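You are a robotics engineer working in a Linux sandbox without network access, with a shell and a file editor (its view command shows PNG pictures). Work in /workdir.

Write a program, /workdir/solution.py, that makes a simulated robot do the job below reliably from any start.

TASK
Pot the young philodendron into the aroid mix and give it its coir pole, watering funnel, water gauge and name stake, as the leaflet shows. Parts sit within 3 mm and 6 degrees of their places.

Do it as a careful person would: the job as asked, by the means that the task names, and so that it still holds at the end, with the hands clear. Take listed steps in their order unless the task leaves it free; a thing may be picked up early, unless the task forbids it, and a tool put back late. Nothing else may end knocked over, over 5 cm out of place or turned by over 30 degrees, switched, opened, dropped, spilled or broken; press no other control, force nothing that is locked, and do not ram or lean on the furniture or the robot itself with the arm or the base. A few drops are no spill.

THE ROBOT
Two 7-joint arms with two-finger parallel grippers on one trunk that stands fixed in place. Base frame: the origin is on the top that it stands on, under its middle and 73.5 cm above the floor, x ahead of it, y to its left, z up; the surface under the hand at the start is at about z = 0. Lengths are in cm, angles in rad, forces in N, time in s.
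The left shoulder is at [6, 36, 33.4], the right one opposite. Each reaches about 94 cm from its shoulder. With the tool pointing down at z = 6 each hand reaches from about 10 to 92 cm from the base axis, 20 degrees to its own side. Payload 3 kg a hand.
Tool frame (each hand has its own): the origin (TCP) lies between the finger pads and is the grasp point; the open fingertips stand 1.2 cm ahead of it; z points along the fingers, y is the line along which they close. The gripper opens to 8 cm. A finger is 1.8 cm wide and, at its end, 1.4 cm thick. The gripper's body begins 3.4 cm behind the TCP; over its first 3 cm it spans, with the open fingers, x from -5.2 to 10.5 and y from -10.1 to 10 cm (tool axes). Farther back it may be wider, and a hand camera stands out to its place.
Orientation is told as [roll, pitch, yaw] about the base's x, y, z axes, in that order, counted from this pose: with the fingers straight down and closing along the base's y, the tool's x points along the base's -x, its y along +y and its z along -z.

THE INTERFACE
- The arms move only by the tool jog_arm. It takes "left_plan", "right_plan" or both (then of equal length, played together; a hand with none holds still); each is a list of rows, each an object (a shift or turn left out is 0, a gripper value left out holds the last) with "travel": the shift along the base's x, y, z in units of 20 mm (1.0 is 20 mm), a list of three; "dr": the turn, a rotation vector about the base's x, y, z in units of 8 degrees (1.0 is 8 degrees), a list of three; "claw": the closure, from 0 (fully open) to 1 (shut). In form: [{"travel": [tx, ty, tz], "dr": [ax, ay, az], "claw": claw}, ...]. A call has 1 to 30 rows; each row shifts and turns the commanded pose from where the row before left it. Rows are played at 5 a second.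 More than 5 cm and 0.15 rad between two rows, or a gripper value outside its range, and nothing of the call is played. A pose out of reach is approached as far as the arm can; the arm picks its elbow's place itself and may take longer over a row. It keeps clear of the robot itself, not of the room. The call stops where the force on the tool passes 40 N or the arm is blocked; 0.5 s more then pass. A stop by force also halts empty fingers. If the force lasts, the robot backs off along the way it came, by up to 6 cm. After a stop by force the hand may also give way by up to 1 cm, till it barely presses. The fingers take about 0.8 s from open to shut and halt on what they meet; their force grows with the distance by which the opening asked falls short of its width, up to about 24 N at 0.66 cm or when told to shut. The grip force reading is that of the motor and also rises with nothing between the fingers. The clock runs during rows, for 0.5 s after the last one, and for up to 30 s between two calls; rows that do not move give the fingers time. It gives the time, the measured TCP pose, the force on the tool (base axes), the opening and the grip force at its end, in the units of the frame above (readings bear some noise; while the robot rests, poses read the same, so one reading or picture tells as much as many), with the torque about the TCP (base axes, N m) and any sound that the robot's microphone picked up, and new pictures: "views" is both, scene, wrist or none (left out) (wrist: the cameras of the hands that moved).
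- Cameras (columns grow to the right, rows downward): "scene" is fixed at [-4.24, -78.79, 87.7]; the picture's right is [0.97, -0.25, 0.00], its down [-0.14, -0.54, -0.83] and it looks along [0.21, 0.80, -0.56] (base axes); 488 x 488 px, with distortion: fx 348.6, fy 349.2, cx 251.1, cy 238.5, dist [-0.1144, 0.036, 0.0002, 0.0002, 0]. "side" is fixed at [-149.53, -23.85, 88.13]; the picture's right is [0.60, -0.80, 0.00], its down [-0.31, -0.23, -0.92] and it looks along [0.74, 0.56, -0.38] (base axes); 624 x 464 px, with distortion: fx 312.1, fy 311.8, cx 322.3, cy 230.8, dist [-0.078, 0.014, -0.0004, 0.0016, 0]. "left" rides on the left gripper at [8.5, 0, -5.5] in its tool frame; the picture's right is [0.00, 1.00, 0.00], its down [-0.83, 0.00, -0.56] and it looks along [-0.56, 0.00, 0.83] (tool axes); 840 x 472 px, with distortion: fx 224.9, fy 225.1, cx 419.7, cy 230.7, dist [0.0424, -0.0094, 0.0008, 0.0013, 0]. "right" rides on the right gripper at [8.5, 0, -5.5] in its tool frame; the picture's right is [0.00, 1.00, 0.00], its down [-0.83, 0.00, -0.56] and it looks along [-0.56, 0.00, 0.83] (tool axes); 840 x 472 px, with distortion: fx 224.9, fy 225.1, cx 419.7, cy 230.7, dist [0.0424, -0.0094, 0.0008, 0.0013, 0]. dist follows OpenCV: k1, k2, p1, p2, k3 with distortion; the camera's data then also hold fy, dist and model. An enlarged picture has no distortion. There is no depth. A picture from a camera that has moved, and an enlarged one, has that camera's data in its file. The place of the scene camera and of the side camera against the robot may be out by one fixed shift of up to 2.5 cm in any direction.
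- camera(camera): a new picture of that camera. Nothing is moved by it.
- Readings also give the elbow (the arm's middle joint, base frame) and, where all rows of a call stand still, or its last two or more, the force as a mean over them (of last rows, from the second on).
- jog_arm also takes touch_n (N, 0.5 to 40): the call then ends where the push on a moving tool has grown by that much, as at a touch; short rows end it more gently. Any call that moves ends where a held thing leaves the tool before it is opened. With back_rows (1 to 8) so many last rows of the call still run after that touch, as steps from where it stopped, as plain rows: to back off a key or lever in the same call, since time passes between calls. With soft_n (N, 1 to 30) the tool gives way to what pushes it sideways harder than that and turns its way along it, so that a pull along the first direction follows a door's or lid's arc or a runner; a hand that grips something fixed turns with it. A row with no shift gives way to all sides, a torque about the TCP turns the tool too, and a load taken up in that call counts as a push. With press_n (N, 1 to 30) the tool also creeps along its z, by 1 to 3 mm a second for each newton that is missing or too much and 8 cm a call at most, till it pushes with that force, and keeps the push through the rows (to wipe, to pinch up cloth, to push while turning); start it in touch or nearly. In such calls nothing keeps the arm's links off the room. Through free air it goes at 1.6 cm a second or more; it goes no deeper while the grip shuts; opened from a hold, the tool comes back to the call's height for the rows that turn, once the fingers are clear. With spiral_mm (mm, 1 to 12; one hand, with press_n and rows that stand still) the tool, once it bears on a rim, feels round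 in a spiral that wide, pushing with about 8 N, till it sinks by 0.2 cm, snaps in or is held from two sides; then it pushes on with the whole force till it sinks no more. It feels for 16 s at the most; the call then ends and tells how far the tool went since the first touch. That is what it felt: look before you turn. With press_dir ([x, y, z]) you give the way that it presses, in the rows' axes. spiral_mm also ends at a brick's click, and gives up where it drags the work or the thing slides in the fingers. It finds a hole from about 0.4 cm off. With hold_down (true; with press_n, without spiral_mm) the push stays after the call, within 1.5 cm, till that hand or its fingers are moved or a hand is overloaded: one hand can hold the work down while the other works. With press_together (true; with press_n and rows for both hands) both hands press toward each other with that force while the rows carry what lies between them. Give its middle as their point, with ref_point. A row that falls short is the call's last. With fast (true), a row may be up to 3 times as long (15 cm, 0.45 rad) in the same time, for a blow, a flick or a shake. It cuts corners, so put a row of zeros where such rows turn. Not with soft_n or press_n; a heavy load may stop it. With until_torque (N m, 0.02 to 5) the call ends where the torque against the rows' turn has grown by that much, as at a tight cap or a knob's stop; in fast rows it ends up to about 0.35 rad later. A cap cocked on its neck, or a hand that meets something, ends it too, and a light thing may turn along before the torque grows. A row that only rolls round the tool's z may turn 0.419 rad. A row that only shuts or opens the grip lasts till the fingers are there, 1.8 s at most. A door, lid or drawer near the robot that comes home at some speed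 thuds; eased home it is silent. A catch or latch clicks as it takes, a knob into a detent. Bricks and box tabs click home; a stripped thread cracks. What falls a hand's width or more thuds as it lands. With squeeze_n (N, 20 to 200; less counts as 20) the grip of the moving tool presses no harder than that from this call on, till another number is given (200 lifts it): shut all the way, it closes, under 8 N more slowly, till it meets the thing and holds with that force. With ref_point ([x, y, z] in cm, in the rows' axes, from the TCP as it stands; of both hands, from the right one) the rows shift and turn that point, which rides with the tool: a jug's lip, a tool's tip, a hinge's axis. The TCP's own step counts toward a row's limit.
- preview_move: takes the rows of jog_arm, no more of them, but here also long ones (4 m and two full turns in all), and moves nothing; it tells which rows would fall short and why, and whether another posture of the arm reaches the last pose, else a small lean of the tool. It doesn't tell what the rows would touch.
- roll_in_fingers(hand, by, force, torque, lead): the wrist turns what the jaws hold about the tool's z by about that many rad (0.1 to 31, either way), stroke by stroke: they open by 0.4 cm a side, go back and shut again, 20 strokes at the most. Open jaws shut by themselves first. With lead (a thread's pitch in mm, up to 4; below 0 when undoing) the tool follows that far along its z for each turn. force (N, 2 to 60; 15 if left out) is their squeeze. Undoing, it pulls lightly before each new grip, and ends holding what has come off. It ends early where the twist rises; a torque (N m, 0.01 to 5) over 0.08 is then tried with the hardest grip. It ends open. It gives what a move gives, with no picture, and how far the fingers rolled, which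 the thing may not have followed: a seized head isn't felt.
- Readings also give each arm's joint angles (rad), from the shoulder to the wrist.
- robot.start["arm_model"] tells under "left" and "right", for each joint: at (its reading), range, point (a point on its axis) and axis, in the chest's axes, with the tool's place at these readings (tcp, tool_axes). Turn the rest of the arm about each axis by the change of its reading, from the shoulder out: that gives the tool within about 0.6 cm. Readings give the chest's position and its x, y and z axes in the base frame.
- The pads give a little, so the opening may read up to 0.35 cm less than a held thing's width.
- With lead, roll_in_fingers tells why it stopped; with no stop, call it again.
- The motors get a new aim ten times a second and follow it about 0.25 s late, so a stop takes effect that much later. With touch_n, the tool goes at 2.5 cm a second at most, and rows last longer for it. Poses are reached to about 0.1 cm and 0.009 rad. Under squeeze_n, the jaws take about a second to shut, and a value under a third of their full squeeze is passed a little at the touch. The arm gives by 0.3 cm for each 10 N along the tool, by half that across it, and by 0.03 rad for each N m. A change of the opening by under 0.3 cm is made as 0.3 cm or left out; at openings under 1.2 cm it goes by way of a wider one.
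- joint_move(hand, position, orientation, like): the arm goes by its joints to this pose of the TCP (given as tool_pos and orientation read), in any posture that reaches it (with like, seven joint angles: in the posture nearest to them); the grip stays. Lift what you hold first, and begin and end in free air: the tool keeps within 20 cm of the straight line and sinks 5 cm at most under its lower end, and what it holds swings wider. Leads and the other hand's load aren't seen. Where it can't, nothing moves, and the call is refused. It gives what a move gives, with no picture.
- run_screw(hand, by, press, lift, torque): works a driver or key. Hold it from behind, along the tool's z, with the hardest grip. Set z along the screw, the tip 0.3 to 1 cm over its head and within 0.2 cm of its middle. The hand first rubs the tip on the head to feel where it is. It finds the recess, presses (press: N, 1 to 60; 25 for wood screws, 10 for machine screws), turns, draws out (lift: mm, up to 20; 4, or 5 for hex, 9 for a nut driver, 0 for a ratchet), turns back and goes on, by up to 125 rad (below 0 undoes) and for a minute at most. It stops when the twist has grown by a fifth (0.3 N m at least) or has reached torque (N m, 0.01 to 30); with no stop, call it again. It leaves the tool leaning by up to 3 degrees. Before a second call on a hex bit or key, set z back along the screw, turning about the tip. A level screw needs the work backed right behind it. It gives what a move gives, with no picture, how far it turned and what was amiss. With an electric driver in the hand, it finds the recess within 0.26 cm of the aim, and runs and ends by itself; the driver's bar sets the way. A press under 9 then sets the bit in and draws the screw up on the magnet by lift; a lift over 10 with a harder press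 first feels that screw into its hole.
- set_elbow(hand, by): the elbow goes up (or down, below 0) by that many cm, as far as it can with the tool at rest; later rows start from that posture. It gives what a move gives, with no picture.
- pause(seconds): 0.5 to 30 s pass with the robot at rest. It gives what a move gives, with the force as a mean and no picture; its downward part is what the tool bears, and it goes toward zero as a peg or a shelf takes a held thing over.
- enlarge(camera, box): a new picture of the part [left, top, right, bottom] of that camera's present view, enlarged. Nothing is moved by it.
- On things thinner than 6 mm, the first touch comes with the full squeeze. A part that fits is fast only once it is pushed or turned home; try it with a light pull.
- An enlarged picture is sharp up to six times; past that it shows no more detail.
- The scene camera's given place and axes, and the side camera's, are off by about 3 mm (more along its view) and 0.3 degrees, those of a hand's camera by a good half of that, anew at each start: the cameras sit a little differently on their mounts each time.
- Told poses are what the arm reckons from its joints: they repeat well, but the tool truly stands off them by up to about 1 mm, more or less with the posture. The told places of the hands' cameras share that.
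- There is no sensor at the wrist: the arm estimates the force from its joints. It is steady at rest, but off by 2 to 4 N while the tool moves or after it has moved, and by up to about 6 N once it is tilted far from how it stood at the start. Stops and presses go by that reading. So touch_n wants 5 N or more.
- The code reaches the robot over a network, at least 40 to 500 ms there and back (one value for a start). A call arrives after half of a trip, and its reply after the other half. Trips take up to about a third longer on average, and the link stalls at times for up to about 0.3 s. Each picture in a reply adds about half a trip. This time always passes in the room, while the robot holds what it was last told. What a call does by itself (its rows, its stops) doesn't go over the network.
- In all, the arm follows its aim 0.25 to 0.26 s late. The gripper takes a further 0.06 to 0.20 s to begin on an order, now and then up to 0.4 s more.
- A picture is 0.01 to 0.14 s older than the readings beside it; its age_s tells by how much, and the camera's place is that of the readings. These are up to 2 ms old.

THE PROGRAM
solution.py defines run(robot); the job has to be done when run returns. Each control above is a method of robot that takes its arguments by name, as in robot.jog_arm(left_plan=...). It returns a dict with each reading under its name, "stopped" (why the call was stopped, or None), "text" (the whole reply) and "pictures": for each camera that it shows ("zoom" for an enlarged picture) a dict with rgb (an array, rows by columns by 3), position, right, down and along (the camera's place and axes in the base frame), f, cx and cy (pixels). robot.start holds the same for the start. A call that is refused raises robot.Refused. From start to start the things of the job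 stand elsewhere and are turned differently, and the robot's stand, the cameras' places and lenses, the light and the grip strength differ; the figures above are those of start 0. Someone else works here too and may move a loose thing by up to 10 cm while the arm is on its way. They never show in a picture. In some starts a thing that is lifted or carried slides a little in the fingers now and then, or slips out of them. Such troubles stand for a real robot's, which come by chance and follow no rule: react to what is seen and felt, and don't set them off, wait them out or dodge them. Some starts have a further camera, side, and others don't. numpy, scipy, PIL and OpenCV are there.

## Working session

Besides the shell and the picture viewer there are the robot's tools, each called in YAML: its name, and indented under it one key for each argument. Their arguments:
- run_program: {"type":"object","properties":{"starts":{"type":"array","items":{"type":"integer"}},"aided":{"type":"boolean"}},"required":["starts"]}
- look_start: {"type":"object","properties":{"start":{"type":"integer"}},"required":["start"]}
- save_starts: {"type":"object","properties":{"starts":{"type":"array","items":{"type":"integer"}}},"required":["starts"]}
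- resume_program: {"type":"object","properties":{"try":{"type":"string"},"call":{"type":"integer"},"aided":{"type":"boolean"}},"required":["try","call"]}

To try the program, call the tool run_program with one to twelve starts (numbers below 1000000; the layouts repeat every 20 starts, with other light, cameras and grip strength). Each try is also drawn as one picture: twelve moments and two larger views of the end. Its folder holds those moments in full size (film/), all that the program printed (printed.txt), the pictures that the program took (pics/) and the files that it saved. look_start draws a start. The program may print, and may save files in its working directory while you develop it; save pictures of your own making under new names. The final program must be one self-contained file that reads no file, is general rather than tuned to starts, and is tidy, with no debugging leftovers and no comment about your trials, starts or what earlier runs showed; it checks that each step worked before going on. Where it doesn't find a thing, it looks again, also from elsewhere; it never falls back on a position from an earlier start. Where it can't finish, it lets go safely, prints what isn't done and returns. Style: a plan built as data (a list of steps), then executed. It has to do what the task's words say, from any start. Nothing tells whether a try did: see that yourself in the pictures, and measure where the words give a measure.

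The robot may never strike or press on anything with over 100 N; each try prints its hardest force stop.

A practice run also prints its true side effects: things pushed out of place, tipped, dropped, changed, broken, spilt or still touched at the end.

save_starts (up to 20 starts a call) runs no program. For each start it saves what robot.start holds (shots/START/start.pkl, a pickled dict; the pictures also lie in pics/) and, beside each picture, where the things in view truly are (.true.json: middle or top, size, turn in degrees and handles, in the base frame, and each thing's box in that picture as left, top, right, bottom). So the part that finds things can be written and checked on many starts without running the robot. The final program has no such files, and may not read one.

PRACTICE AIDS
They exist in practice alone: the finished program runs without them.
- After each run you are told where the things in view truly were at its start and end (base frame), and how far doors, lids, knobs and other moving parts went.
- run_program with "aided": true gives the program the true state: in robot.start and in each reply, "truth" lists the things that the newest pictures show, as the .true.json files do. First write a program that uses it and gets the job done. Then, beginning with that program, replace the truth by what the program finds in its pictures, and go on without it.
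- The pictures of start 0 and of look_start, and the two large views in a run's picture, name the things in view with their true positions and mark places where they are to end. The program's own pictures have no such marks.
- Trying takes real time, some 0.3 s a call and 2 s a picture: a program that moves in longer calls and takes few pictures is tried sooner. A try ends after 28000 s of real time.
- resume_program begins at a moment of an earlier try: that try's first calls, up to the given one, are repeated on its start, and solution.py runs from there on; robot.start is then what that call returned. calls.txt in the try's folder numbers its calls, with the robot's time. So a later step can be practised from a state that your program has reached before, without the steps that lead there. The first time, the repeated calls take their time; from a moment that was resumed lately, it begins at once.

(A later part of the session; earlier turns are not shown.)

```bash
cd /workdir; python3 -c "
import json,pickle,glob
for s in range(20):
    d=pickle.load(open(f'shots/{s}/start.pkl','rb'))
    t={}
    print('== ',s,d['left_tool_pos'],d['right_tool_pos'],d['left_orientation'],d['right_orientation'],list(d['pictures']), d['chest position'], d['pictures']['scene']['position'], [ (round(p['f']),p['rgb'].shape[:2]) for p in d['pictures'].values()])
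    for th in json.load(open(f'shots/{s}/pics/000_scene.true.json'))['things']:
        print('   ',th['name'],th['centre'],th['size'],th['yaw'],th['tilt'],th['foot_top_z'])
"
```

```text
==  0 [55.88, 18.9, 28.95] [55.33, -18.25, 37.89] [0.0, 0.0, 0.0] [0.0, 0.0, 0.002] ['scene', 'right', 'left', 'side'] [0.0, -0.0, 33.42] [ -4.24 -78.79  87.7 ] [(349, (488, 488)), (225, (472, 840)), (225, (472, 840)), (312, (464, 624))]
    young philodendron [38.5, 20.4, 8.5] [10.1, 8.1, 15.2] 165.0 0 [0.9, 16.1]
    coir pole section [36.5, -17.2, 5.4] [4.2, 4.2, 9.0] 131.0 0 [0.9, 9.9]
    coir pole section [48.5, -24.5, 5.4] [4.2, 4.2, 9.0] 71.0 0 [0.9, 9.9]
    coir pole section [49.0, -4.8, 5.4] [4.2, 4.2, 9.0] -92.0 0 [0.9, 9.9]
    watering funnel [38.8, -30.0, 3.3] [5.2, 5.2, 4.8] -170.0 0 [0.9, 5.7]
    water gauge [48.5, 39.6, 4.8] [2.0, 2.0, 7.8] -157.0 0 [0.9, 8.7]
    bamboo name stake [43.1, 33.5, 4.9] [3.6, 0.4, 7.1] -90.0 2 [1.3, 8.4]
    leaflet [66.2, 7.3, 13.3] [42.0, 19.3, 26.5] -91.0 0 [0.0, 26.5]
    glazed planter [35.0, 3.5, 6.4] [15.0, 15.0, 11.0] -90.0 0 [0.9, 11.9]
    work board [36.2, 3.5, 1.8] [88.0, 32.5, 3.5] -90.0 0 [0.0, 3.5]
==  1 [61.5, 2.29, 37.89] [44.62, -39.21, 29.91] [0.0, 0.0, 0.0] [0.0, 0.0, 0.002] ['scene', 'right', 'left', 'side'] [0.0, 0.0, 33.39] [-8.71 -1.67 87.11] [(286, (488, 488)), (225, (472, 840)), (225, (472, 840)), (372, (464, 624))]
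    young philodendron [31.9, 11.8, 8.5] [10.1, 8.1, 15.2] 131.0 0 [0.9, 16.1]
    coir pole section [50.7, -14.9, 5.4] [4.2, 4.2, 9.0] 141.0 0 [0.9, 9.9]
    coir pole section [48.8, -35.4, 5.4] [4.2, 4.2, 9.0] 96.0 0 [0.9, 9.9]
    coir pole section [47.9, -27.5, 5.4] [4.2, 4.2, 9.0] -80.0 0 [0.9, 9.9]
    watering funnel [29.8, -46.4, 3.3] [5.2, 5.2, 4.8] -129.0 0 [0.9, 5.7]
    water gauge [42.0, 25.0, 4.8] [2.0, 2.0, 7.8] -133.0 0 [0.9, 8.7]
    bamboo name stake [43.1, 18.5, 4.9] [3.6, 0.4, 7.1] -90.0 2 [1.3, 8.4]
    leaflet [65.6, -12.7, 13.3] [42.0, 19.3, 26.5] -88.0 0 [0.0, 26.5]
    glazed planter [35.0, -11.5, 6.4] [15.0, 15.0, 11.0] -90.0 0 [0.9, 11.9]
    work board [36.2, -11.5, 1.8] [88.0, 32.5, 3.5] -90.0 0 [0.0, 3.5]
==  2 [54.99, 12.38, 35.14] [59.49, -34.98, 35.63] [0.0, 0.0, 0.0] [0.0, -0.002, 0.002] ['scene', 'right', 'left', 'side'] [0.0, -0.0, 33.4] [  5.49 -93.68  65.06] [(345, (488, 488)), (225, (472, 840)), (225, (472, 840)), (301, (464, 624))]
    young philodendron [32.2, 15.8, 8.5] [10.1, 8.1, 15.2] 23.0 0 [0.9, 16.1]
    coir pole section [41.5, -15.9, 5.4] [4.2, 4.2, 9.0] 136.0 0 [0.9, 9.9]
    coir pole section [40.3, -39.2, 5.4] [4.2, 4.2, 9.0] 17.0 0 [0.9, 9.9]
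    coir pole section [48.6, -7.5, 5.4] [4.2, 4.2, 9.0] -130.0 0 [0.9, 9.9]
    watering funnel [38.2, -28.6, 3.3] [5.2, 5.2, 4.8] -143.0 0 [0.9, 5.7]
    water gauge [46.6, 23.4, 4.8] [2.0, 2.0, 7.8] 75.0 0 [0.9, 8.7]
    bamboo name stake [43.1, 28.5, 4.9] [3.6, 0.4, 7.1] -90.0 2 [1.3, 8.4]
    leaflet [66.2, -6.4, 13.3] [42.0, 19.3, 26.5] -89.0 0 [0.0, 26.5]
    glazed planter [35.0, -1.5, 6.4] [15.0, 15.0, 11.0] -90.0 0 [0.9, 11.9]
    work board [36.2, -1.5, 1.8] [88.0, 32.5, 3.5] -90.0 0 [0.0, 3.5]
==  3 [55.13, 19.28, 38.15] [59.03, -22.61, 31.15] [0.0, 0.002, 0.0] [0.0, 0.0, 0.0] ['scene', 'right', 'left', 'side'] [-0.01, -0.0, 33.4] [-169.92  -49.25  106.68] [(285, (488, 488)), (225, (472, 840)), (225, (472, 840)), (494, (464, 624))]
    young philodendron [35.5, 21.1, 8.5] [10.1, 8.1, 15.2] -88.0 0 [0.9, 16.1]
    coir pole section [34.0, -11.8, 5.4] [4.2, 4.2, 9.0] -117.0 0 [0.9, 9.9]
    coir pole section [25.3, -29.7, 5.4] [4.2, 4.2, 9.0] -21.0 0 [0.9, 9.9]
    coir pole section [44.8, -15.1, 5.4] [4.2, 4.2, 9.0] -92.0 0 [0.9, 9.9]
    watering funnel [41.1, -28.1, 3.3] [5.2, 5.2, 4.8] -152.0 0 [0.9, 5.7]
    water gauge [46.7, 17.0, 4.8] [2.0, 2.0, 7.8] -168.0 0 [0.9, 8.7]
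    bamboo name stake [38.1, 33.5, 4.9] [3.6, 0.4, 7.1] -90.0 2 [1.3, 8.4]
    leaflet [60.1, 13.0, 13.3] [42.0, 19.3, 26.5] -89.0 0 [0.0, 26.5]
    glazed planter [30.0, 3.5, 6.4] [15.0, 15.0, 11.0] -90.0 0 [0.9, 11.9]
==  4 [60.64, 18.43, 29.79] [57.85, -29.2, 34.21] [0.0, 0.0, 0.0] [0.0, 0.0, -0.002] ['scene', 'right', 'left', 'side'] [-0.02, -0.01, 33.41] [ -8.41 -91.04  72.87] [(333, (488, 488)), (225, (472, 840)), (225, (472, 840)), (284, (464, 624))]
    young philodendron [46.4, 13.9, 8.5] [10.1, 8.1, 15.2] 1.0 0 [0.9, 16.1]
    coir pole section [32.9, -17.0, 5.4] [4.2, 4.2, 9.0] -77.0 0 [0.9, 9.9]
    coir pole section [33.8, -25.2, 5.4] [4.2, 4.2, 9.0] 16.0 0 [0.9, 9.9]
    coir pole section [42.0, -17.9, 5.4] [4.2, 4.2, 9.0] 78.0 0 [0.9, 9.9]
    watering funnel [45.6, -37.3, 3.3] [5.2, 5.2, 4.8] 95.0 0 [0.9, 5.7]
    water gauge [33.4, 36.5, 4.8] [2.0, 2.0, 7.8] -26.0 0 [0.9, 8.7]
    bamboo name stake [43.1, 28.5, 4.9] [3.6, 0.4, 7.1] -90.0 2 [1.3, 8.4]
    leaflet [64.4, 0.0, 13.3] [42.0, 19.3, 26.5] -90.0 0 [0.0, 26.5]
    glazed planter [35.0, -1.5, 6.4] [15.0, 15.0, 11.0] -90.0 0 [0.9, 11.9]
    work board [36.2, -1.5, 1.8] [88.0, 32.5, 3.5] -90.0 0 [0.0, 3.5]
==  5 [50.79, 21.08, 30.97] [55.67, -22.14, 36.63] [0.0, -0.002, 0.0] [0.0, 0.002, 0.0] ['scene', 'right', 'left', 'side'] [0.01, 0.01, 33.41] [ 19.59 -77.93  93.95] [(377, (488, 488)), (225, (472, 840)), (225, (472, 840)), (406, (464, 624))]
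    young philodendron [30.6, 25.5, 8.5] [10.1, 8.1, 15.2] 103.0 0 [0.9, 16.1]
    coir pole section [31.7, -11.1, 5.4] [4.2, 4.2, 9.0] -11.0 0 [0.9, 9.9]
    coir pole section [26.1, -33.3, 5.4] [4.2, 4.2, 9.0] -114.0 0 [0.9, 9.9]
    coir pole section [45.7, 5.4, 5.4] [4.2, 4.2, 9.0] 119.0 0 [0.9, 9.9]
    watering funnel [40.1, -20.5, 3.3] [5.2, 5.2, 4.8] 174.0 0 [0.9, 5.7]
    water gauge [30.9, 36.7, 4.8] [2.0, 2.0, 7.8] -40.0 0 [0.9, 8.7]
    bamboo name stake [38.1, 33.5, 4.9] [3.6, 0.4, 7.1] -90.0 2 [1.3, 8.4]
    leaflet [61.0, 6.4, 13.3] [42.0, 19.3, 26.5] -90.0 0 [0.0, 26.5]
    glazed planter [29.9, 3.5, 6.4] [15.0, 15.0, 11.0] -90.0 0 [0.9, 11.9]
    work board [31.2, 3.5, 1.8] [88.0, 32.5, 3.5] -90.0 0 [0.0, 3.5]
==  6 [58.2, 25.04, 33.75] [62.9, -20.15, 33.12] [0.0, 0.0, 0.0] [0.0, 0.0, 0.0] ['scene', 'right', 'left', 'side'] [0.02, -0.01, 33.38] [  23.94 -110.95   99.41] [(503, (488, 488)), (225, (472, 840)), (225, (472, 840)), (299, (464, 624))]
    young philodendron [31.6, 25.4, 8.5] [10.1, 8.1, 15.2] -109.0 0 [0.9, 16.1]
    coir pole section [37.6, -15.0, 5.4] [4.2, 4.2, 9.0] -110.0 0 [0.9, 9.9]
    coir pole section [31.7, -27.0, 5.4] [4.2, 4.2, 9.0] -177.0 0 [0.9, 9.9]
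    coir pole section [49.6, -15.5, 5.4] [4.2, 4.2, 9.0] -43.0 0 [0.9, 9.9]
    watering funnel [42.7, -29.3, 3.3] [5.2, 5.2, 4.8] -134.0 0 [0.9, 5.7]
    water gauge [36.8, 36.7, 4.8] [2.0, 2.0, 7.8] 123.0 0 [0.9, 8.7]
    bamboo name stake [43.1, 33.5, 4.9] [3.6, 0.4, 7.1] -90.0 2 [1.3, 8.4]
    leaflet [65.7, 3.4, 13.3] [42.0, 19.3, 26.5] -93.0 0 [0.0, 26.5]
    glazed planter [35.0, 3.5, 6.4] [15.0, 15.0, 11.0] -90.0 0 [0.9, 11.9]
    work board [36.2, 3.5, 1.8] [88.0, 32.5, 3.5] -90.0 0 [0.0, 3.5]
==  7 [58.24, 27.22, 32.11] [60.8, -20.42, 31.3] [0.0, 0.0, 0.0] [0.0, 0.002, 0.0] ['scene', 'right', 'left', 'side'] [0.0, -0.01, 33.39] [-206.89  -78.25   92.16] [(346, (488, 488)), (225, (472, 840)), (225, (472, 840)), (316, (464, 624))]
    young philodendron [37.1, 22.9, 8.5] [10.1, 8.1, 15.2] 104.0 0 [0.9, 16.1]
    coir pole section [28.0, -10.0, 5.4] [4.2, 4.2, 9.0] 110.0 0 [0.9, 9.9]
    coir pole section [28.4, -25.4, 5.4] [4.2, 4.2, 9.0] 127.0 0 [0.9, 9.9]
    coir pole section [36.6, -12.0, 5.4] [4.2, 4.2, 9.0] 152.0 0 [0.9, 9.9]
    watering funnel [36.7, -30.1, 3.3] [5.2, 5.2, 4.8] 97.0 0 [0.9, 5.7]
    bamboo name stake [38.1, 33.5, 4.9] [3.6, 0.4, 7.1] -90.0 2 [1.3, 8.4]
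    leaflet [60.7, 3.0, 13.3] [42.0, 19.3, 26.5] -93.0 0 [0.0, 26.5]
==  8 [53.69, 10.64, 28.48] [42.03, -31.9, 34.74] [0.0, 0.0, -0.002] [0.0, -0.001, 0.0] ['scene', 'right', 'left', 'side'] [0.01, 0.0, 33.4] [-7.66 -0.36 87.9 ] [(221, (488, 488)), (225, (472, 840)), (225, (472, 840)), (443, (464, 624))]
    young philodendron [46.7, 13.1, 8.5] [10.1, 8.1, 15.2] 135.0 0 [0.9, 16.1]
    coir pole section [48.6, -10.5, 5.4] [4.2, 4.2, 9.0] -28.0 0 [0.9, 9.9]
    coir pole section [35.4, -37.3, 5.4] [4.2, 4.2, 9.0] -72.0 0 [0.9, 9.9]
    coir pole section [48.5, -2.1, 5.4] [4.2, 4.2, 9.0] 75.0 0 [0.9, 9.9]
    watering funnel [48.2, -38.5, 3.3] [5.2, 5.2, 4.8] -20.0 0 [0.9, 5.7]
    water gauge [40.7, 29.7, 4.8] [2.0, 2.0, 7.8] 95.0 0 [0.9, 8.7]
    bamboo name stake [43.1, 23.5, 4.9] [3.6, 0.4, 7.1] -90.0 2 [1.3, 8.4]
    leaflet [66.5, -2.8, 13.3] [42.0, 19.3, 26.5] -91.0 0 [0.0, 26.5]
    glazed planter [35.0, -6.5, 6.4] [15.0, 15.0, 11.0] -90.0 0 [0.9, 11.9]
    work board [36.2, -6.5, 1.8] [88.0, 32.5, 3.5] -90.0 0 [0.0, 3.5]
==  9 [53.6, 26.8, 38.03] [49.93, -17.12, 30.76] [0.0, 0.0, 0.0] [0.0, 0.0, 0.0] ['scene', 'right', 'left', 'side'] [0.01, 0.0, 33.4] [  2.95 -80.19  83.41] [(408, (488, 488)), (225, (472, 840)), (225, (472, 840)), (323, (464, 624))]
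    young philodendron [37.1, 20.0, 8.5] [10.1, 8.1, 15.2] 17.0 0 [0.9, 16.1]
    coir pole section [41.0, -13.0, 5.4] [4.2, 4.2, 9.0] -29.0 0 [0.9, 9.9]
    coir pole section [42.6, -21.8, 5.4] [4.2, 4.2, 9.0] 113.0 0 [0.9, 9.9]
    coir pole section [31.3, -11.6, 5.4] [4.2, 4.2, 9.0] 88.0 0 [0.9, 9.9]
    watering funnel [35.5, -29.8, 3.3] [5.2, 5.2, 4.8] -153.0 0 [0.9, 5.7]
    water gauge [34.2, 31.9, 4.8] [2.0, 2.0, 7.8] -112.0 0 [0.9, 8.7]
    bamboo name stake [38.1, 33.5, 4.9] [3.6, 0.4, 7.1] -90.0 2 [1.3, 8.4]
    leaflet [60.8, 5.6, 13.3] [42.0, 19.3, 26.5] -89.0 0 [0.0, 26.5]
    glazed planter [30.0, 3.5, 6.4] [15.0, 15.0, 11.0] -90.0 0 [0.9, 11.9]
    work board [31.2, 3.5, 1.8] [88.0, 32.5, 3.5] -90.0 0 [0.0, 3.5]
==  10 [52.7, 18.82, 29.9] [64.41, -24.22, 28.72] [0.0, 0.002, 0.0] [0.0, 0.0, 0.0] ['scene', 'right', 'left', 'side'] [-0.0, -0.02, 33.39] [-8.71 -0.27 86.96] [(267, (488, 488)), (225, (472, 840)), (225, (472, 840)), (395, (464, 624))]
    young philodendron [28.3, 23.6, 8.5] [10.1, 8.1, 15.2] -112.0 0 [0.9, 16.1]
    coir pole section [24.8, -10.2, 5.4] [4.2, 4.2, 9.0] -109.0 0 [0.9, 9.9]
    coir pole section [43.6, -29.9, 5.4] [4.2, 4.2, 9.0] -166.0 0 [0.9, 9.9]
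    coir pole section [39.8, -11.7, 5.4] [4.2, 4.2, 9.0] -18.0 0 [0.9, 9.9]
    watering funnel [34.9, -28.2, 3.3] [5.2, 5.2, 4.8] -38.0 0 [0.9, 5.7]
    water gauge [42.6, 28.7, 4.8] [2.0, 2.0, 7.8] 75.0 0 [0.9, 8.7]
    bamboo name stake [38.1, 33.5, 4.9] [3.6, 0.4, 7.1] -90.0 2 [1.3, 8.4]
    leaflet [60.4, 1.8, 13.3] [42.0, 19.3, 26.5] -89.0 0 [0.0, 26.5]
    glazed planter [30.0, 3.5, 6.4] [15.0, 15.0, 11.0] -90.0 0 [0.9, 11.9]
    work board [31.2, 3.5, 1.8] [88.0, 32.5, 3.5] -90.0 0 [0.0, 3.5]
==  11 [56.09, 27.32, 30.18] [49.23, -16.38, 31.47] [0.0, 0.002, 0.002] [0.0, 0.0, 0.002] ['scene', 'right', 'left', 'side'] [0.01, -0.01, 33.39] [ -10.79 -111.26  108.87] [(494, (488, 488)), (225, (472, 840)), (225, (472, 840)), (321, (464, 624))]
    young philodendron [29.8, 24.9, 8.5] [10.1, 8.1, 15.2] -175.0 0 [0.9, 16.1]
    coir pole section [27.6, -13.7, 5.4] [4.2, 4.2, 9.0] 46.0 0 [0.9, 9.9]
    coir pole section [29.5, -32.3, 5.4] [4.2, 4.2, 9.0] 14.0 0 [0.9, 9.9]
    coir pole section [44.5, 3.5, 5.4] [4.2, 4.2, 9.0] -105.0 0 [0.9, 9.9]
    watering funnel [47.3, -21.9, 3.3] [5.2, 5.2, 4.8] 170.0 0 [0.9, 5.7]
    water gauge [41.0, 39.6, 4.8] [2.0, 2.0, 7.8] -73.0 0 [0.9, 8.7]
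    bamboo name stake [38.1, 33.5, 4.9] [3.6, 0.4, 7.1] -90.0 2 [1.3, 8.4]
    leaflet [60.3, 8.8, 13.3] [42.0, 19.3, 26.5] -91.0 0 [0.0, 26.5]
    glazed planter [29.9, 3.5, 6.4] [15.0, 15.0, 11.0] -90.0 0 [0.9, 11.9]
    work board [31.2, 3.5, 1.8] [88.0, 32.5, 3.5] -90.0 0 [0.0, 3.5]
==  12 [61.0, 26.08, 32.7] [49.27, -19.62, 35.16] [0.0, 0.0, 0.0] [0.0, -0.002, 0.002] ['scene', 'right', 'left', 'side'] [0.0, 0.01, 33.4] [  42.03 -108.97   89.62] [(508, (488, 488)), (225, (472, 840)), (225, (472, 840)), (352, (464, 624))]
    young philodendron [26.1, 20.7, 8.5] [10.1, 8.1, 15.2] 109.0 0 [0.9, 16.1]
    coir pole section [44.9, -10.6, 5.4] [4.2, 4.2, 9.0] -158.0 0 [0.9, 9.9]
    coir pole section [23.4, -20.6, 5.4] [4.2, 4.2, 9.0] -179.0 0 [0.9, 9.9]
    coir pole section [25.6, -10.4, 5.4] [4.2, 4.2, 9.0] 54.0 0 [0.9, 9.9]
    watering funnel [41.1, -27.9, 3.3] [5.2, 5.2, 4.8] -16.0 0 [0.9, 5.7]
    water gauge [43.4, 41.0, 4.8] [2.0, 2.0, 7.8] 4.0 0 [0.9, 8.7]
    bamboo name stake [38.1, 33.5, 4.9] [3.6, 0.4, 7.1] -90.0 2 [1.3, 8.4]
    leaflet [60.7, 3.8, 13.3] [42.0, 19.3, 26.5] -91.0 0 [0.0, 26.5]
    glazed planter [30.0, 3.5, 6.4] [15.0, 15.0, 11.0] -90.0 0 [0.9, 11.9]
==  13 [59.34, 16.32, 32.46] [46.83, -23.77, 39.07] [0.0, 0.0, 0.0] [0.0, -0.002, 0.0] ['scene', 'right', 'left', 'side'] [0.0, 0.02, 33.41] [ 20.8  -80.24  85.12] [(387, (488, 488)), (225, (472, 840)), (225, (472, 840)), (322, (464, 624))]
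    young philodendron [34.6, 18.6, 8.5] [10.1, 8.1, 15.2] 175.0 0 [0.9, 16.1]
    coir pole section [48.3, -6.3, 5.4] [4.2, 4.2, 9.0] -107.0 0 [0.9, 9.9]
    coir pole section [47.0, -24.8, 5.4] [4.2, 4.2, 9.0] -174.0 0 [0.9, 9.9]
    coir pole section [47.6, -15.2, 5.4] [4.2, 4.2, 9.0] 172.0 0 [0.9, 9.9]
    watering funnel [50.8, -32.0, 3.3] [5.2, 5.2, 4.8] -14.0 0 [0.9, 5.7]
    water gauge [34.4, 34.2, 4.8] [2.0, 2.0, 7.8] -16.0 0 [0.9, 8.7]
    bamboo name stake [43.1, 28.5, 4.9] [3.6, 0.4, 7.1] -90.0 2 [1.3, 8.4]
    leaflet [66.0, -6.5, 13.3] [42.0, 19.3, 26.5] -90.0 0 [0.0, 26.5]
    glazed planter [35.0, -1.5, 6.4] [15.0, 15.0, 11.0] -90.0 0 [0.9, 11.9]
    work board [36.2, -1.5, 1.8] [88.0, 32.5, 3.5] -90.0 0 [0.0, 3.5]
==  14 [60.06, 16.28, 37.27] [54.07, -31.76, 29.57] [0.0, 0.0, 0.0] [0.0, 0.0, 0.0] ['scene', 'right', 'left', 'side'] [-0.0, 0.01, 33.42] [ -18.05 -112.98  102.92] [(418, (488, 488)), (225, (472, 840)), (225, (472, 840)), (292, (464, 624))]
    young philodendron [32.7, 16.3, 8.5] [10.1, 8.1, 15.2] 103.0 0 [0.9, 16.1]
    coir pole section [28.9, -23.5, 5.4] [4.2, 4.2, 9.0] -90.0 0 [0.9, 9.9]
    coir pole section [49.5, -30.6, 5.4] [4.2, 4.2, 9.0] -14.0 0 [0.9, 9.9]
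    coir pole section [46.2, -20.0, 5.4] [4.2, 4.2, 9.0] 72.0 0 [0.9, 9.9]
    watering funnel [37.7, -31.2, 3.3] [5.2, 5.2, 4.8] -24.0 0 [0.9, 5.7]
    bamboo name stake [43.1, 23.5, 4.9] [3.6, 0.4, 7.1] -90.0 2 [1.3, 8.4]
    leaflet [64.1, -4.9, 13.3] [42.0, 19.3, 26.5] -90.0 0 [0.0, 26.5]
    glazed planter [35.0, -6.5, 6.4] [15.0, 15.0, 11.0] -90.0 0 [0.9, 11.9]
    work board [36.2, -6.5, 1.8] [88.0, 32.5, 3.5] -90.0 0 [0.0, 3.5]
==  15 [60.69, 22.37, 29.8] [54.94, -21.13, 29.07] [0.0, 0.0, 0.002] [0.0, 0.0, 0.002] ['scene', 'right', 'left', 'side'] [0.01, 0.0, 33.42] [ -0.92 -85.51  85.98] [(378, (488, 488)), (225, (472, 840)), (225, (472, 840)), (291, (464, 624))]
    young philodendron [42.2, 24.6, 8.5] [10.1, 8.1, 15.2] -101.0 0 [0.9, 16.1]
    coir pole section [27.6, -16.7, 5.4] [4.2, 4.2, 9.0] 103.0 0 [0.9, 9.9]
    coir pole section [25.7, -31.3, 5.4] [4.2, 4.2, 9.0] 108.0 0 [0.9, 9.9]
    coir pole section [45.2, -13.4, 5.4] [4.2, 4.2, 9.0] -171.0 0 [0.9, 9.9]
    watering funnel [38.5, -34.0, 3.3] [5.2, 5.2, 4.8] 119.0 0 [0.9, 5.7]
    water gauge [30.8, 38.4, 4.8] [2.0, 2.0, 7.8] 95.0 0 [0.9, 8.7]
    bamboo name stake [38.1, 33.5, 4.9] [3.6, 0.4, 7.1] -90.0 2 [1.3, 8.4]
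    leaflet [60.8, -0.3, 13.3] [42.0, 19.3, 26.5] -88.0 0 [0.0, 26.5]
    glazed planter [29.9, 3.5, 6.4] [15.0, 15.0, 11.0] -90.0 0 [0.9, 11.9]
==  16 [45.19, 33.08, 34.19] [53.67, -17.03, 38.66] [0.0, -0.002, 0.0] [0.0, -0.002, 0.0] ['scene', 'right', 'left', 'side'] [-0.01, -0.0, 33.4] [ -0.59 -75.5   75.16] [(352, (488, 488)), (225, (472, 840)), (225, (472, 840)), (333, (464, 624))]
    young philodendron [40.6, 27.4, 8.5] [10.1, 8.1, 15.2] -56.0 0 [0.9, 16.1]
    coir pole section [50.0, -4.3, 5.4] [4.2, 4.2, 9.0] -23.0 0 [0.9, 9.9]
    coir pole section [31.9, -23.4, 5.4] [4.2, 4.2, 9.0] 69.0 0 [0.9, 9.9]
    coir pole section [33.0, -10.9, 5.4] [4.2, 4.2, 9.0] 81.0 0 [0.9, 9.9]
    watering funnel [39.7, -21.1, 3.3] [5.2, 5.2, 4.8] 29.0 0 [0.9, 5.7]
    water gauge [51.4, 42.2, 4.8] [2.0, 2.0, 7.8] 62.0 0 [0.9, 8.7]
    bamboo name stake [43.1, 38.5, 4.9] [3.6, 0.4, 7.1] -90.0 2 [1.3, 8.4]
    glazed planter [35.0, 8.5, 6.4] [15.0, 15.0, 11.0] -90.0 0 [0.9, 11.9]
    leaflet [66.6, 8.0, 13.3] [42.0, 19.3, 26.5] -90.0 0 [0.0, 26.5]
    work board [36.2, 8.5, 1.8] [88.0, 32.5, 3.5] -90.0 0 [0.0, 3.5]
==  17 [65.12, 21.96, 31.32] [61.99, -23.65, 39.39] [0.0, 0.0, -0.002] [0.0, 0.0, 0.0] ['scene', 'right', 'left', 'side'] [0.01, 0.01, 33.4] [-8.09  0.14 87.49] [(220, (488, 488)), (225, (472, 840)), (225, (472, 840)), (328, (464, 624))]
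    young philodendron [34.7, 17.8, 8.5] [10.1, 8.1, 15.2] 15.0 0 [0.9, 16.1]
    coir pole section [45.7, -15.4, 5.4] [4.2, 4.2, 9.0] -42.0 0 [0.9, 9.9]
    coir pole section [32.7, -29.6, 5.4] [4.2, 4.2, 9.0] 159.0 0 [0.9, 9.9]
    coir pole section [45.2, 13.2, 5.4] [4.2, 4.2, 9.0] -97.0 0 [0.9, 9.9]
    watering funnel [47.3, -28.2, 3.3] [5.2, 5.2, 4.8] 142.0 0 [0.9, 5.7]
    water gauge [34.9, 28.4, 4.8] [2.0, 2.0, 7.8] 116.0 0 [0.9, 8.7]
    bamboo name stake [43.1, 28.5, 4.9] [3.6, 0.4, 7.1] -90.0 2 [1.3, 8.4]
    leaflet [65.0, -1.7, 13.3] [42.0, 19.3, 26.5] -91.0 0 [0.0, 26.5]
==  18 [54.85, 23.83, 34.45] [56.6, -16.31, 37.11] [0.0, 0.0, 0.0] [0.0, 0.0, 0.0] ['scene', 'right', 'left', 'side'] [0.01, 0.0, 33.4] [-8.120e+00  4.000e-02  8.746e+01] [(265, (488, 488)), (225, (472, 840)), (225, (472, 840)), (471, (464, 624))]
    young philodendron [24.8, 21.0, 8.5] [10.1, 8.1, 15.2] -50.0 0 [0.9, 16.1]
    coir pole section [28.6, -10.1, 5.4] [4.2, 4.2, 9.0] -101.0 0 [0.9, 9.9]
    coir pole section [36.7, -33.8, 5.4] [4.2, 4.2, 9.0] -118.0 0 [0.9, 9.9]
    coir pole section [45.9, -9.8, 5.4] [4.2, 4.2, 9.0] 100.0 0 [0.9, 9.9]
    watering funnel [34.2, -19.5, 3.3] [5.2, 5.2, 4.8] 35.0 0 [0.9, 5.7]
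    water gauge [38.2, 38.2, 4.8] [2.0, 2.0, 7.8] -79.0 0 [0.9, 8.7]
    bamboo name stake [38.1, 33.5, 4.9] [3.6, 0.4, 7.1] -90.0 2 [1.3, 8.4]
    leaflet [60.2, 0.4, 13.3] [42.0, 19.3, 26.5] -88.0 0 [0.0, 26.5]
    glazed planter [30.0, 3.5, 6.4] [15.0, 15.0, 11.0] -90.0 0 [0.9, 11.9]
==  19 [50.13, 21.22, 38.81] [48.76, -21.44, 32.26] [0.002, 0.0, -0.002] [0.0, 0.0, -0.002] ['scene', 'right', 'left', 'side'] [0.01, -0.0, 33.4] [ 10.96 -77.33  93.21] [(376, (488, 488)), (225, (472, 840)), (225, (472, 840)), (310, (464, 624))]
    young philodendron [47.2, 14.2, 8.5] [10.1, 8.1, 15.2] -175.0 0 [0.9, 16.1]
    coir pole section [48.2, -9.3, 5.4] [4.2, 4.2, 9.0] -93.0 0 [0.9, 9.9]
    coir pole section [50.3, -27.2, 5.4] [4.2, 4.2, 9.0] -98.0 0 [0.9, 9.9]
    coir pole section [44.5, -16.2, 5.4] [4.2, 4.2, 9.0] 135.0 0 [0.9, 9.9]
    watering funnel [34.6, -31.1, 3.3] [5.2, 5.2, 4.8] -52.0 0 [0.9, 5.7]
    water gauge [36.8, 36.4, 4.8] [2.0, 2.0, 7.8] 119.0 0 [0.9, 8.7]
    bamboo name stake [43.1, 28.5, 4.9] [3.6, 0.4, 7.1] -90.0 2 [1.3, 8.4]
    leaflet [65.1, -2.7, 13.3] [42.0, 19.3, 26.5] -92.0 0 [0.0, 26.5]
    glazed planter [35.0, -1.5, 6.4] [15.0, 15.0, 11.0] -90.0 0 [0.9, 11.9]
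    work board [36.2, -1.5, 1.8] [88.0, 32.5, 3.5] -90.0 0 [0.0, 3.5]
```

```bash
cd /workdir; mkdir -p view; python3 -c "
import pickle,cv2,numpy as np
ims=[]
for s in [0,1,2,3,8,10,17,18,6]:
    d=pickle.load(open(f'shots/{s}/start.pkl','rb'))
    ims.append(d['pictures']['scene']['rgb'][...,::-1])
cv2.imwrite('view/a.png',np.vstack([np.hstack(ims[i*3:i*3+3]) for i in range(3)]))
"
```

```text
(no output)
```

View /workdir/view/a.png

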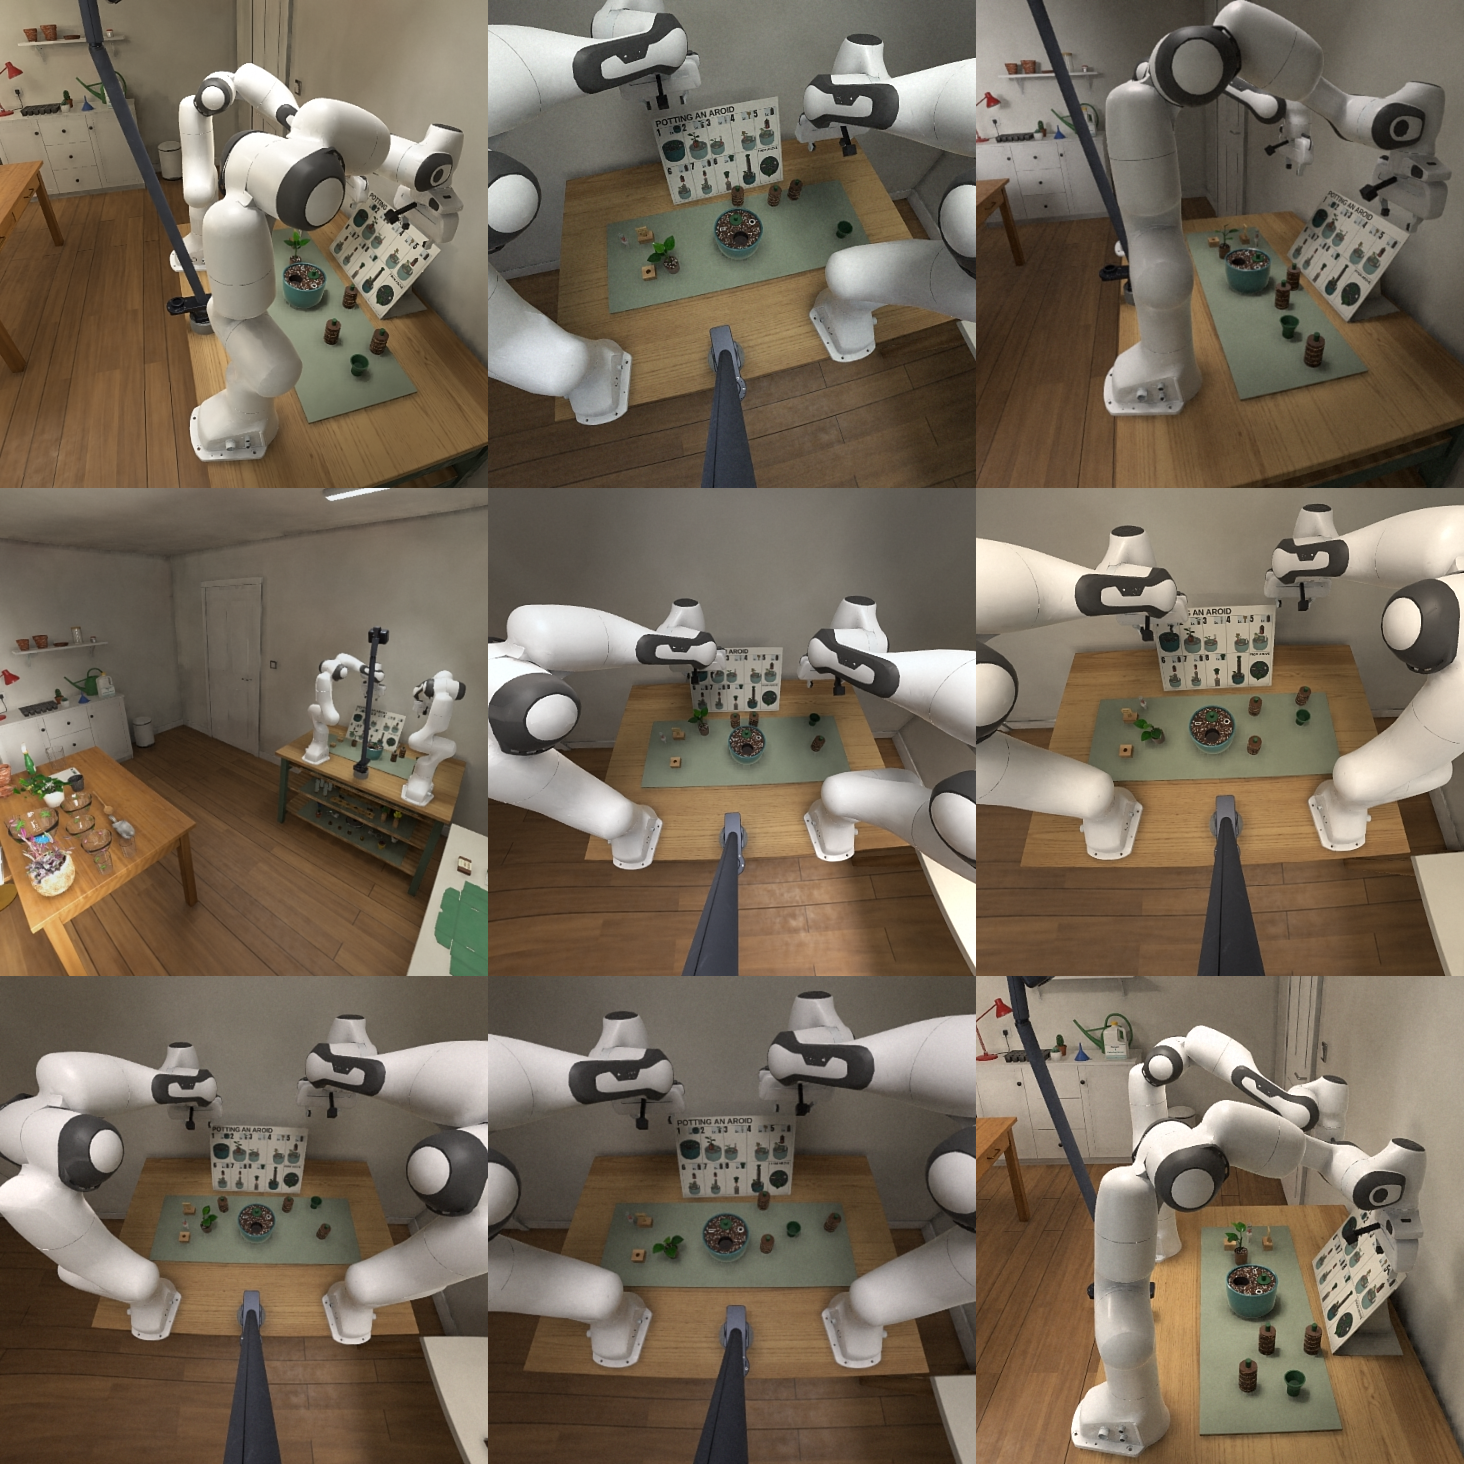

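```bash
mkdir -p /workdir/dev && cd /workdir && cat > dev/base.py <<'EOF'
import math, pickle
import numpy as np, cv2
from scipy.spatial.transform import Rotation as Rot
DOWN = np.diag([-1.0, 1.0, -1.0])
def rot(rpy): return Rot.from_euler('xyz', rpy).as_matrix() @ DOWN
class R:
    def __init__(s, robot):
        s.r = robot; s.last = robot.start; s.n = 0
    def pose(s, h):
        return np.array(s.last[h+'_tool_pos'], float), rot(s.last[h+'_orientation'])
    def rows(s, h, p, Rm, step=3.0, claw=None):
        p0, R0 = s.pose(h)
        d = np.array(p, float) - p0
        w = Rot.from_matrix(Rm @ R0.T).as_rotvec()
        n = max(1, int(math.ceil(max(np.linalg.norm(d)/step, np.linalg.norm(w)/0.12))))
        row = {'travel': list(d/n/2), 'dr': list(np.degrees(w)/n/8)}
        if claw is not None: row['claw'] = claw
        return [dict(row) for _ in range(n)]
    def go(s, h, p, rpy=(0,0,0), step=3.0, claw=None, **kw):
        Rm = rot(rpy) if np.size(rpy) == 3 else rpy
        rows = s.rows(h, p, Rm, step, claw)
        for i in range(0, len(rows), 30):
            s.last = s.r.jog_arm(**{h+'_plan': rows[i:i+30]}, **kw)
            if s.last['stopped']:
                print('stopped', s.last['stopped']); break
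        print(h, s.last[h+'_tool_pos'], s.last[h+'_orientation'], s.last[h+'_force'], s.last[h+'_gripper_width'], s.last[h+'_joint angles'], s.last[h+'_elbow'])
        return s.last
    def claw(s, h, c, n=1, **kw):
        s.last = s.r.jog_arm(**{h+'_plan': [{'claw': c}]*n}, **kw)
        print(h, 'claw', s.last[h+'_gripper_width'], s.last[h+'_grasp_force'], s.last[h+'_force'], s.last['stopped'])
        return s.last
    def save(s, name, pic):
        cv2.imwrite(name+'.png', pic['rgb'][..., ::-1])
        pickle.dump(pic, open(name+'.pkl', 'wb'))
    def cam(s, c, name):
        o = s.r.camera(camera=c); s.save(name, o['pictures'][c]); return o
    def zoom(s, c, box, name):
        o = s.r.enlarge(camera=c, box=[int(b) for b in box]); s.save(name, o['pictures']['zoom']); return o
EOF
cat dev/base.py > solution.py; cat >> solution.py <<'EOF'
def run(robot):
    r = R(robot)
    print(robot.start.get('truth'))
    r.go('right', [50, -30, 38])
    r.go('left', [58, 7, 36], (0,0,0))
    r.cam('left', 'leaf')
    o = r.zoom('left', [200,140,640,420], 'leafz')
    print(o['text']); print({k:v for k,v in o['pictures']['zoom'].items() if k!='rgb'}, o['pictures']['zoom']['rgb'].shape)
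    for i,x in enumerate([200,310,420,530]):
        for j,y in enumerate([150,240]):
            r.zoom('left', [x-10,y,x+130,y+120], f'leafz{i}{j}')
    r.go('left', [35, 3.5, 30], (0,0.59,0))
    r.cam('left', 'top1')
    r.go('left', [30, 3.5, 25], (0,0,0))
    r.cam('left', 'top2')
    r.go('left', [35, 28, 28], (0,0,0))
    r.cam('left', 'l1')
    r.go('right', [35, -20, 28], (0,0,0))
    r.cam('right', 'r1')
EOF
```

```text
(no output)
```

run_program:
  starts: [0]
  aided: true

```text
start 0: the program ran to its end; ended at 20 s after 20 calls; force stops 0; side effects: none; picture: runs/003_start0/film.png
truly, at the start (base frame, cm): young philodendron middle [38.5, 20.4, 8.5], turned 165.0 degrees; coir pole section middle [36.5, -17.2, 5.4], turned 131.0 degrees; coir pole section middle [48.5, -24.5, 5.4], turned 71.0 degrees; coir pole section middle [49.0, -4.8, 5.4], turned -92.0 degrees; watering funnel middle [38.8, -30.0, 3.3], turned -170.0 degrees; water gauge middle [48.5, 39.6, 4.8], turned -157.0 degrees; bamboo name stake middle [43.1, 33.5, 4.9], turned -90.0 degrees; leaflet middle [66.2, 7.3, 13.3], turned -91.0 degrees; glazed planter middle [35.0, 3.5, 6.4], turned -90.0 degrees; work board middle [36.2, 3.5, 1.8], turned -90.0 degrees
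truly, at the end (base frame, cm): young philodendron middle [38.5, 20.4, 8.5], turned 165.0 degrees; coir pole section middle [36.5, -17.2, 5.4], turned 131.0 degrees; coir pole section middle [48.5, -24.5, 5.4], turned 71.0 degrees; coir pole section middle [49.0, -4.8, 5.4], turned -92.0 degrees; watering funnel middle [38.8, -30.0, 3.3], turned -170.0 degrees; water gauge middle [48.5, 39.6, 4.8], turned -157.0 degrees; bamboo name stake middle [43.1, 33.5, 4.9], turned -90.0 degrees; glazed planter middle [35.0, 3.5, 6.4], turned -90.0 degrees; work board middle [36.2, 3.5, 1.8], turned -90.0 degrees; leaflet middle [66.2, 7.3, 13.3], turned -91.0 degrees
[{'name': 'young philodendron', 'centre': [38.5, 20.4, 8.5], 'size': [10.1, 8.1, 15.2], 'yaw': 165.0, 'tilt': 0, 'foot_top_z': [0.9, 16.1]}, {'name': 'coir pole section', 'centre': [36.5, -17.2, 5.4], 'size': [4.2, 4.2, 9.0], 'yaw': 131.0, 'tilt': 0, 'foot_top_z': [0.9, 9.9]}, {'name': 'coir pole section', 'centre': [48.5, -24.5, 5.4], 'size': [4.2, 4.2, 9.0], 'yaw': 71.0, 'tilt': 0, 'foot_top_z': [0.9, 9.9]}, {'name': 'coir pole section', 'centre': [49.0, -4.8, 5.4], 'size': [4.2, 4.2, 9.0], 'yaw': -92.0, 'tilt': 0, 'foot_top_z': [0.9, 9.9]}, {'name': 'watering funnel', 'centre': [38.8, -30.0, 3.3], 'size': [5.2, 5.2, 4.8], 'yaw': -170.0, 'tilt': 0, 'foot_top_z': [0.9, 5.7]}, {'name': 'water gauge', 'centre': [48.5, 39.6, 4.8], 'size': [2.0, 2.0, 7.8], 'yaw': -157.0, 'tilt': 0, 'foot_top_z': [0.9, 8.7]}, {'name': 'bamboo name stake', 'centre': [43.1, 33.5, 4.9], 'size': [3.6, 0.4, 7.1], 'yaw': -90.0, 'tilt': 2, 'foot_top_z': [1.3, 8.4]}, {'name': 'leaflet', 'centre': [66.2, 7.3, 13.3], 'size': [42.0, 19.3, 26.5], 'yaw': -91.0, 'tilt': 0, 'foot_top_z': [0.0, 26.5]}, {'name': 'glazed planter', 'centre': [35.0, 3.5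, 6.4], 'size': [15.0, 15.0, 11.0], 'yaw': -90.0, 'tilt': 0, 'foot_top_z': [0.9, 11.9]}, {'name': 'work board', 'centre': [36.2, 3.5, 1.8], 'size': [88.0, 32.5, 3.5], 'yaw': -90.0, 'tilt': 0, 'foot_top_z': [0.0, 3.5]}]
right [49.97, -29.97, 37.95] [0.004, 0.0, 0.001] [0.7, 1.2, 0.2] 7.99 [0.176, -0.349, -0.037, 2.318, -0.01, 1.171, 0.145] [2.98, -36.82, 65.9]
left [57.98, 7.04, 35.99] [0.002, 0.0, 0.0] [-0.8, -0.4, 0.9] 7.99 [0.344, 0.126, 0.173, 1.838, -0.024, 1.182, 0.525] [16.81, 30.6, 63.7]
1.73 times; it has an f, cx and cy of its own
{'position': array([49.48,  7.08, 41.48]), 'right': array([-1.5e-03,  1.0e+00,  3.0e-04]), 'down': array([0.8259, 0.0011, 0.5639]), 'along': array([ 0.5639,  0.0011, -0.8259]), 'f': 388.8, 'cx': 420.7, 'cy': 155.7, 'age_s': 0.046} (475, 840, 3)
left [34.96, 3.49, 29.94] [-0.004, 0.592, 0.002] [1.3, -1.0, -0.2] 7.99 [0.412, -0.03, 0.267, 2.173, 0.37, 1.484, 0.555] [11.6, 31.2, 65.2]
left [30.1, 3.5, 25.02] [0.002, 0.002, -0.003] [-0.9, -1.2, 1.2] 7.99 [0.487, -0.349, 0.454, 2.635, 0.202, 0.834, 0.775] [0.9, 34.59, 65.58]
left [34.93, 28.03, 27.93] [-0.004, 0.002, -0.003] [0.4, -0.5, 0.4] 7.99 [0.243, -0.757, 0.024, 2.889, 0.024, 1.012, 0.246] [-9.29, 39.59, 61.98]
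right [34.96, -20.04, 28.03] [-0.003, -0.003, -0.003] [1.0, -0.5, 0.3] 7.99 [0.332, -0.642, 0.178, 2.806, 0.124, 0.97, 0.408] [-6.2, -38.7, 63.62]
```

```bash
cd /workdir; ls runs/003_start0 runs/003_start0/*/; cat runs/003_start0/calls.txt
```

```text
runs/003_start0:
calls.txt
film
film.png
l1.pkl
l1.png
leaf.pkl
leaf.png
leafz.pkl
leafz.png
leafz00.pkl
leafz00.png
leafz01.pkl
leafz01.png
leafz10.pkl
leafz10.png
leafz11.pkl
leafz11.png
leafz20.pkl
leafz20.png
leafz21.pkl
leafz21.png
leafz30.pkl
leafz30.png
leafz31.pkl
leafz31.png
pics
printed.txt
r1.pkl
r1.png
solution.py
top1.pkl
top1.png
top2.pkl
top2.png

runs/003_start0/film/:
00_0s.png
01_0s.png
02_5s.png
03_5s.png
04_5s.png
05_11s.png
06_11s.png
07_17s.png
08_17s.png
09_17s.png
10_20s.png
11_20s.png

runs/003_start0/pics/:
000_left.json
000_left.png
000_right.json
000_right.png
000_scene.json
000_scene.png
000_side.json
000_side.png
003_left.json
003_left.png
004_zoom.json
004_zoom.png
005_zoom.json
005_zoom.png
006_zoom.json
006_zoom.png
008_zoom.json
008_zoom.png
009_zoom.json
009_zoom.png
010_zoom.json
010_zoom.png
011_zoom.json
011_zoom.png
012_zoom.json
012_zoom.png
013_zoom.json
013_zoom.png
016_left.json
016_left.png
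018_left.json
018_left.png
021_left.json
021_left.png
023_right.json
023_right.png
1 1.7 s jog_arm
2 3.5 s jog_arm
3 3.9 s camera
4 4.4 s enlarge
5 5.0 s enlarge
6 5.4 s enlarge
7 5.9 s enlarge
8 6.4 s enlarge
9 6.9 s enlarge
10 7.4 s enlarge
11 7.9 s enlarge
12 8.4 s enlarge
13 11.2 s jog_arm
14 11.6 s camera
15 13.6 s jog_arm
16 14.0 s camera
17 16.8 s jog_arm
18 17.1 s camera
19 19.5 s jog_arm
20 19.9 s camera
```

```bash
cd /workdir; python3 -c "
import cv2,numpy as np
d='runs/003_start0/'
a=cv2.imread(d+'leafz.png'); cv2.imwrite('view/a.png',cv2.resize(a[::-1,::-1],None,fx=1.6,fy=1.6,interpolation=cv2.INTER_CUBIC))
for j in range(2):
    ims=[cv2.imread(d+f'leafz{i}{j}.png')[::-1,::-1] for i in (3,2,1,0)]
    print([i.shape for i in ims])
    h=min(i.shape[0] for i in ims); w=min(i.shape[1] for i in ims)
    ims=[i[:h,:w] for i in ims]
    cv2.imwrite(f'view/b{j}.png',np.vstack([np.hstack(ims[:2]),np.hstack(ims[2:])]))
"
```

```text
[(475, 840, 3), (475, 840, 3), (475, 840, 3), (475, 840, 3)]
[(475, 840, 3), (475, 840, 3), (475, 840, 3), (475, 840, 3)]
```

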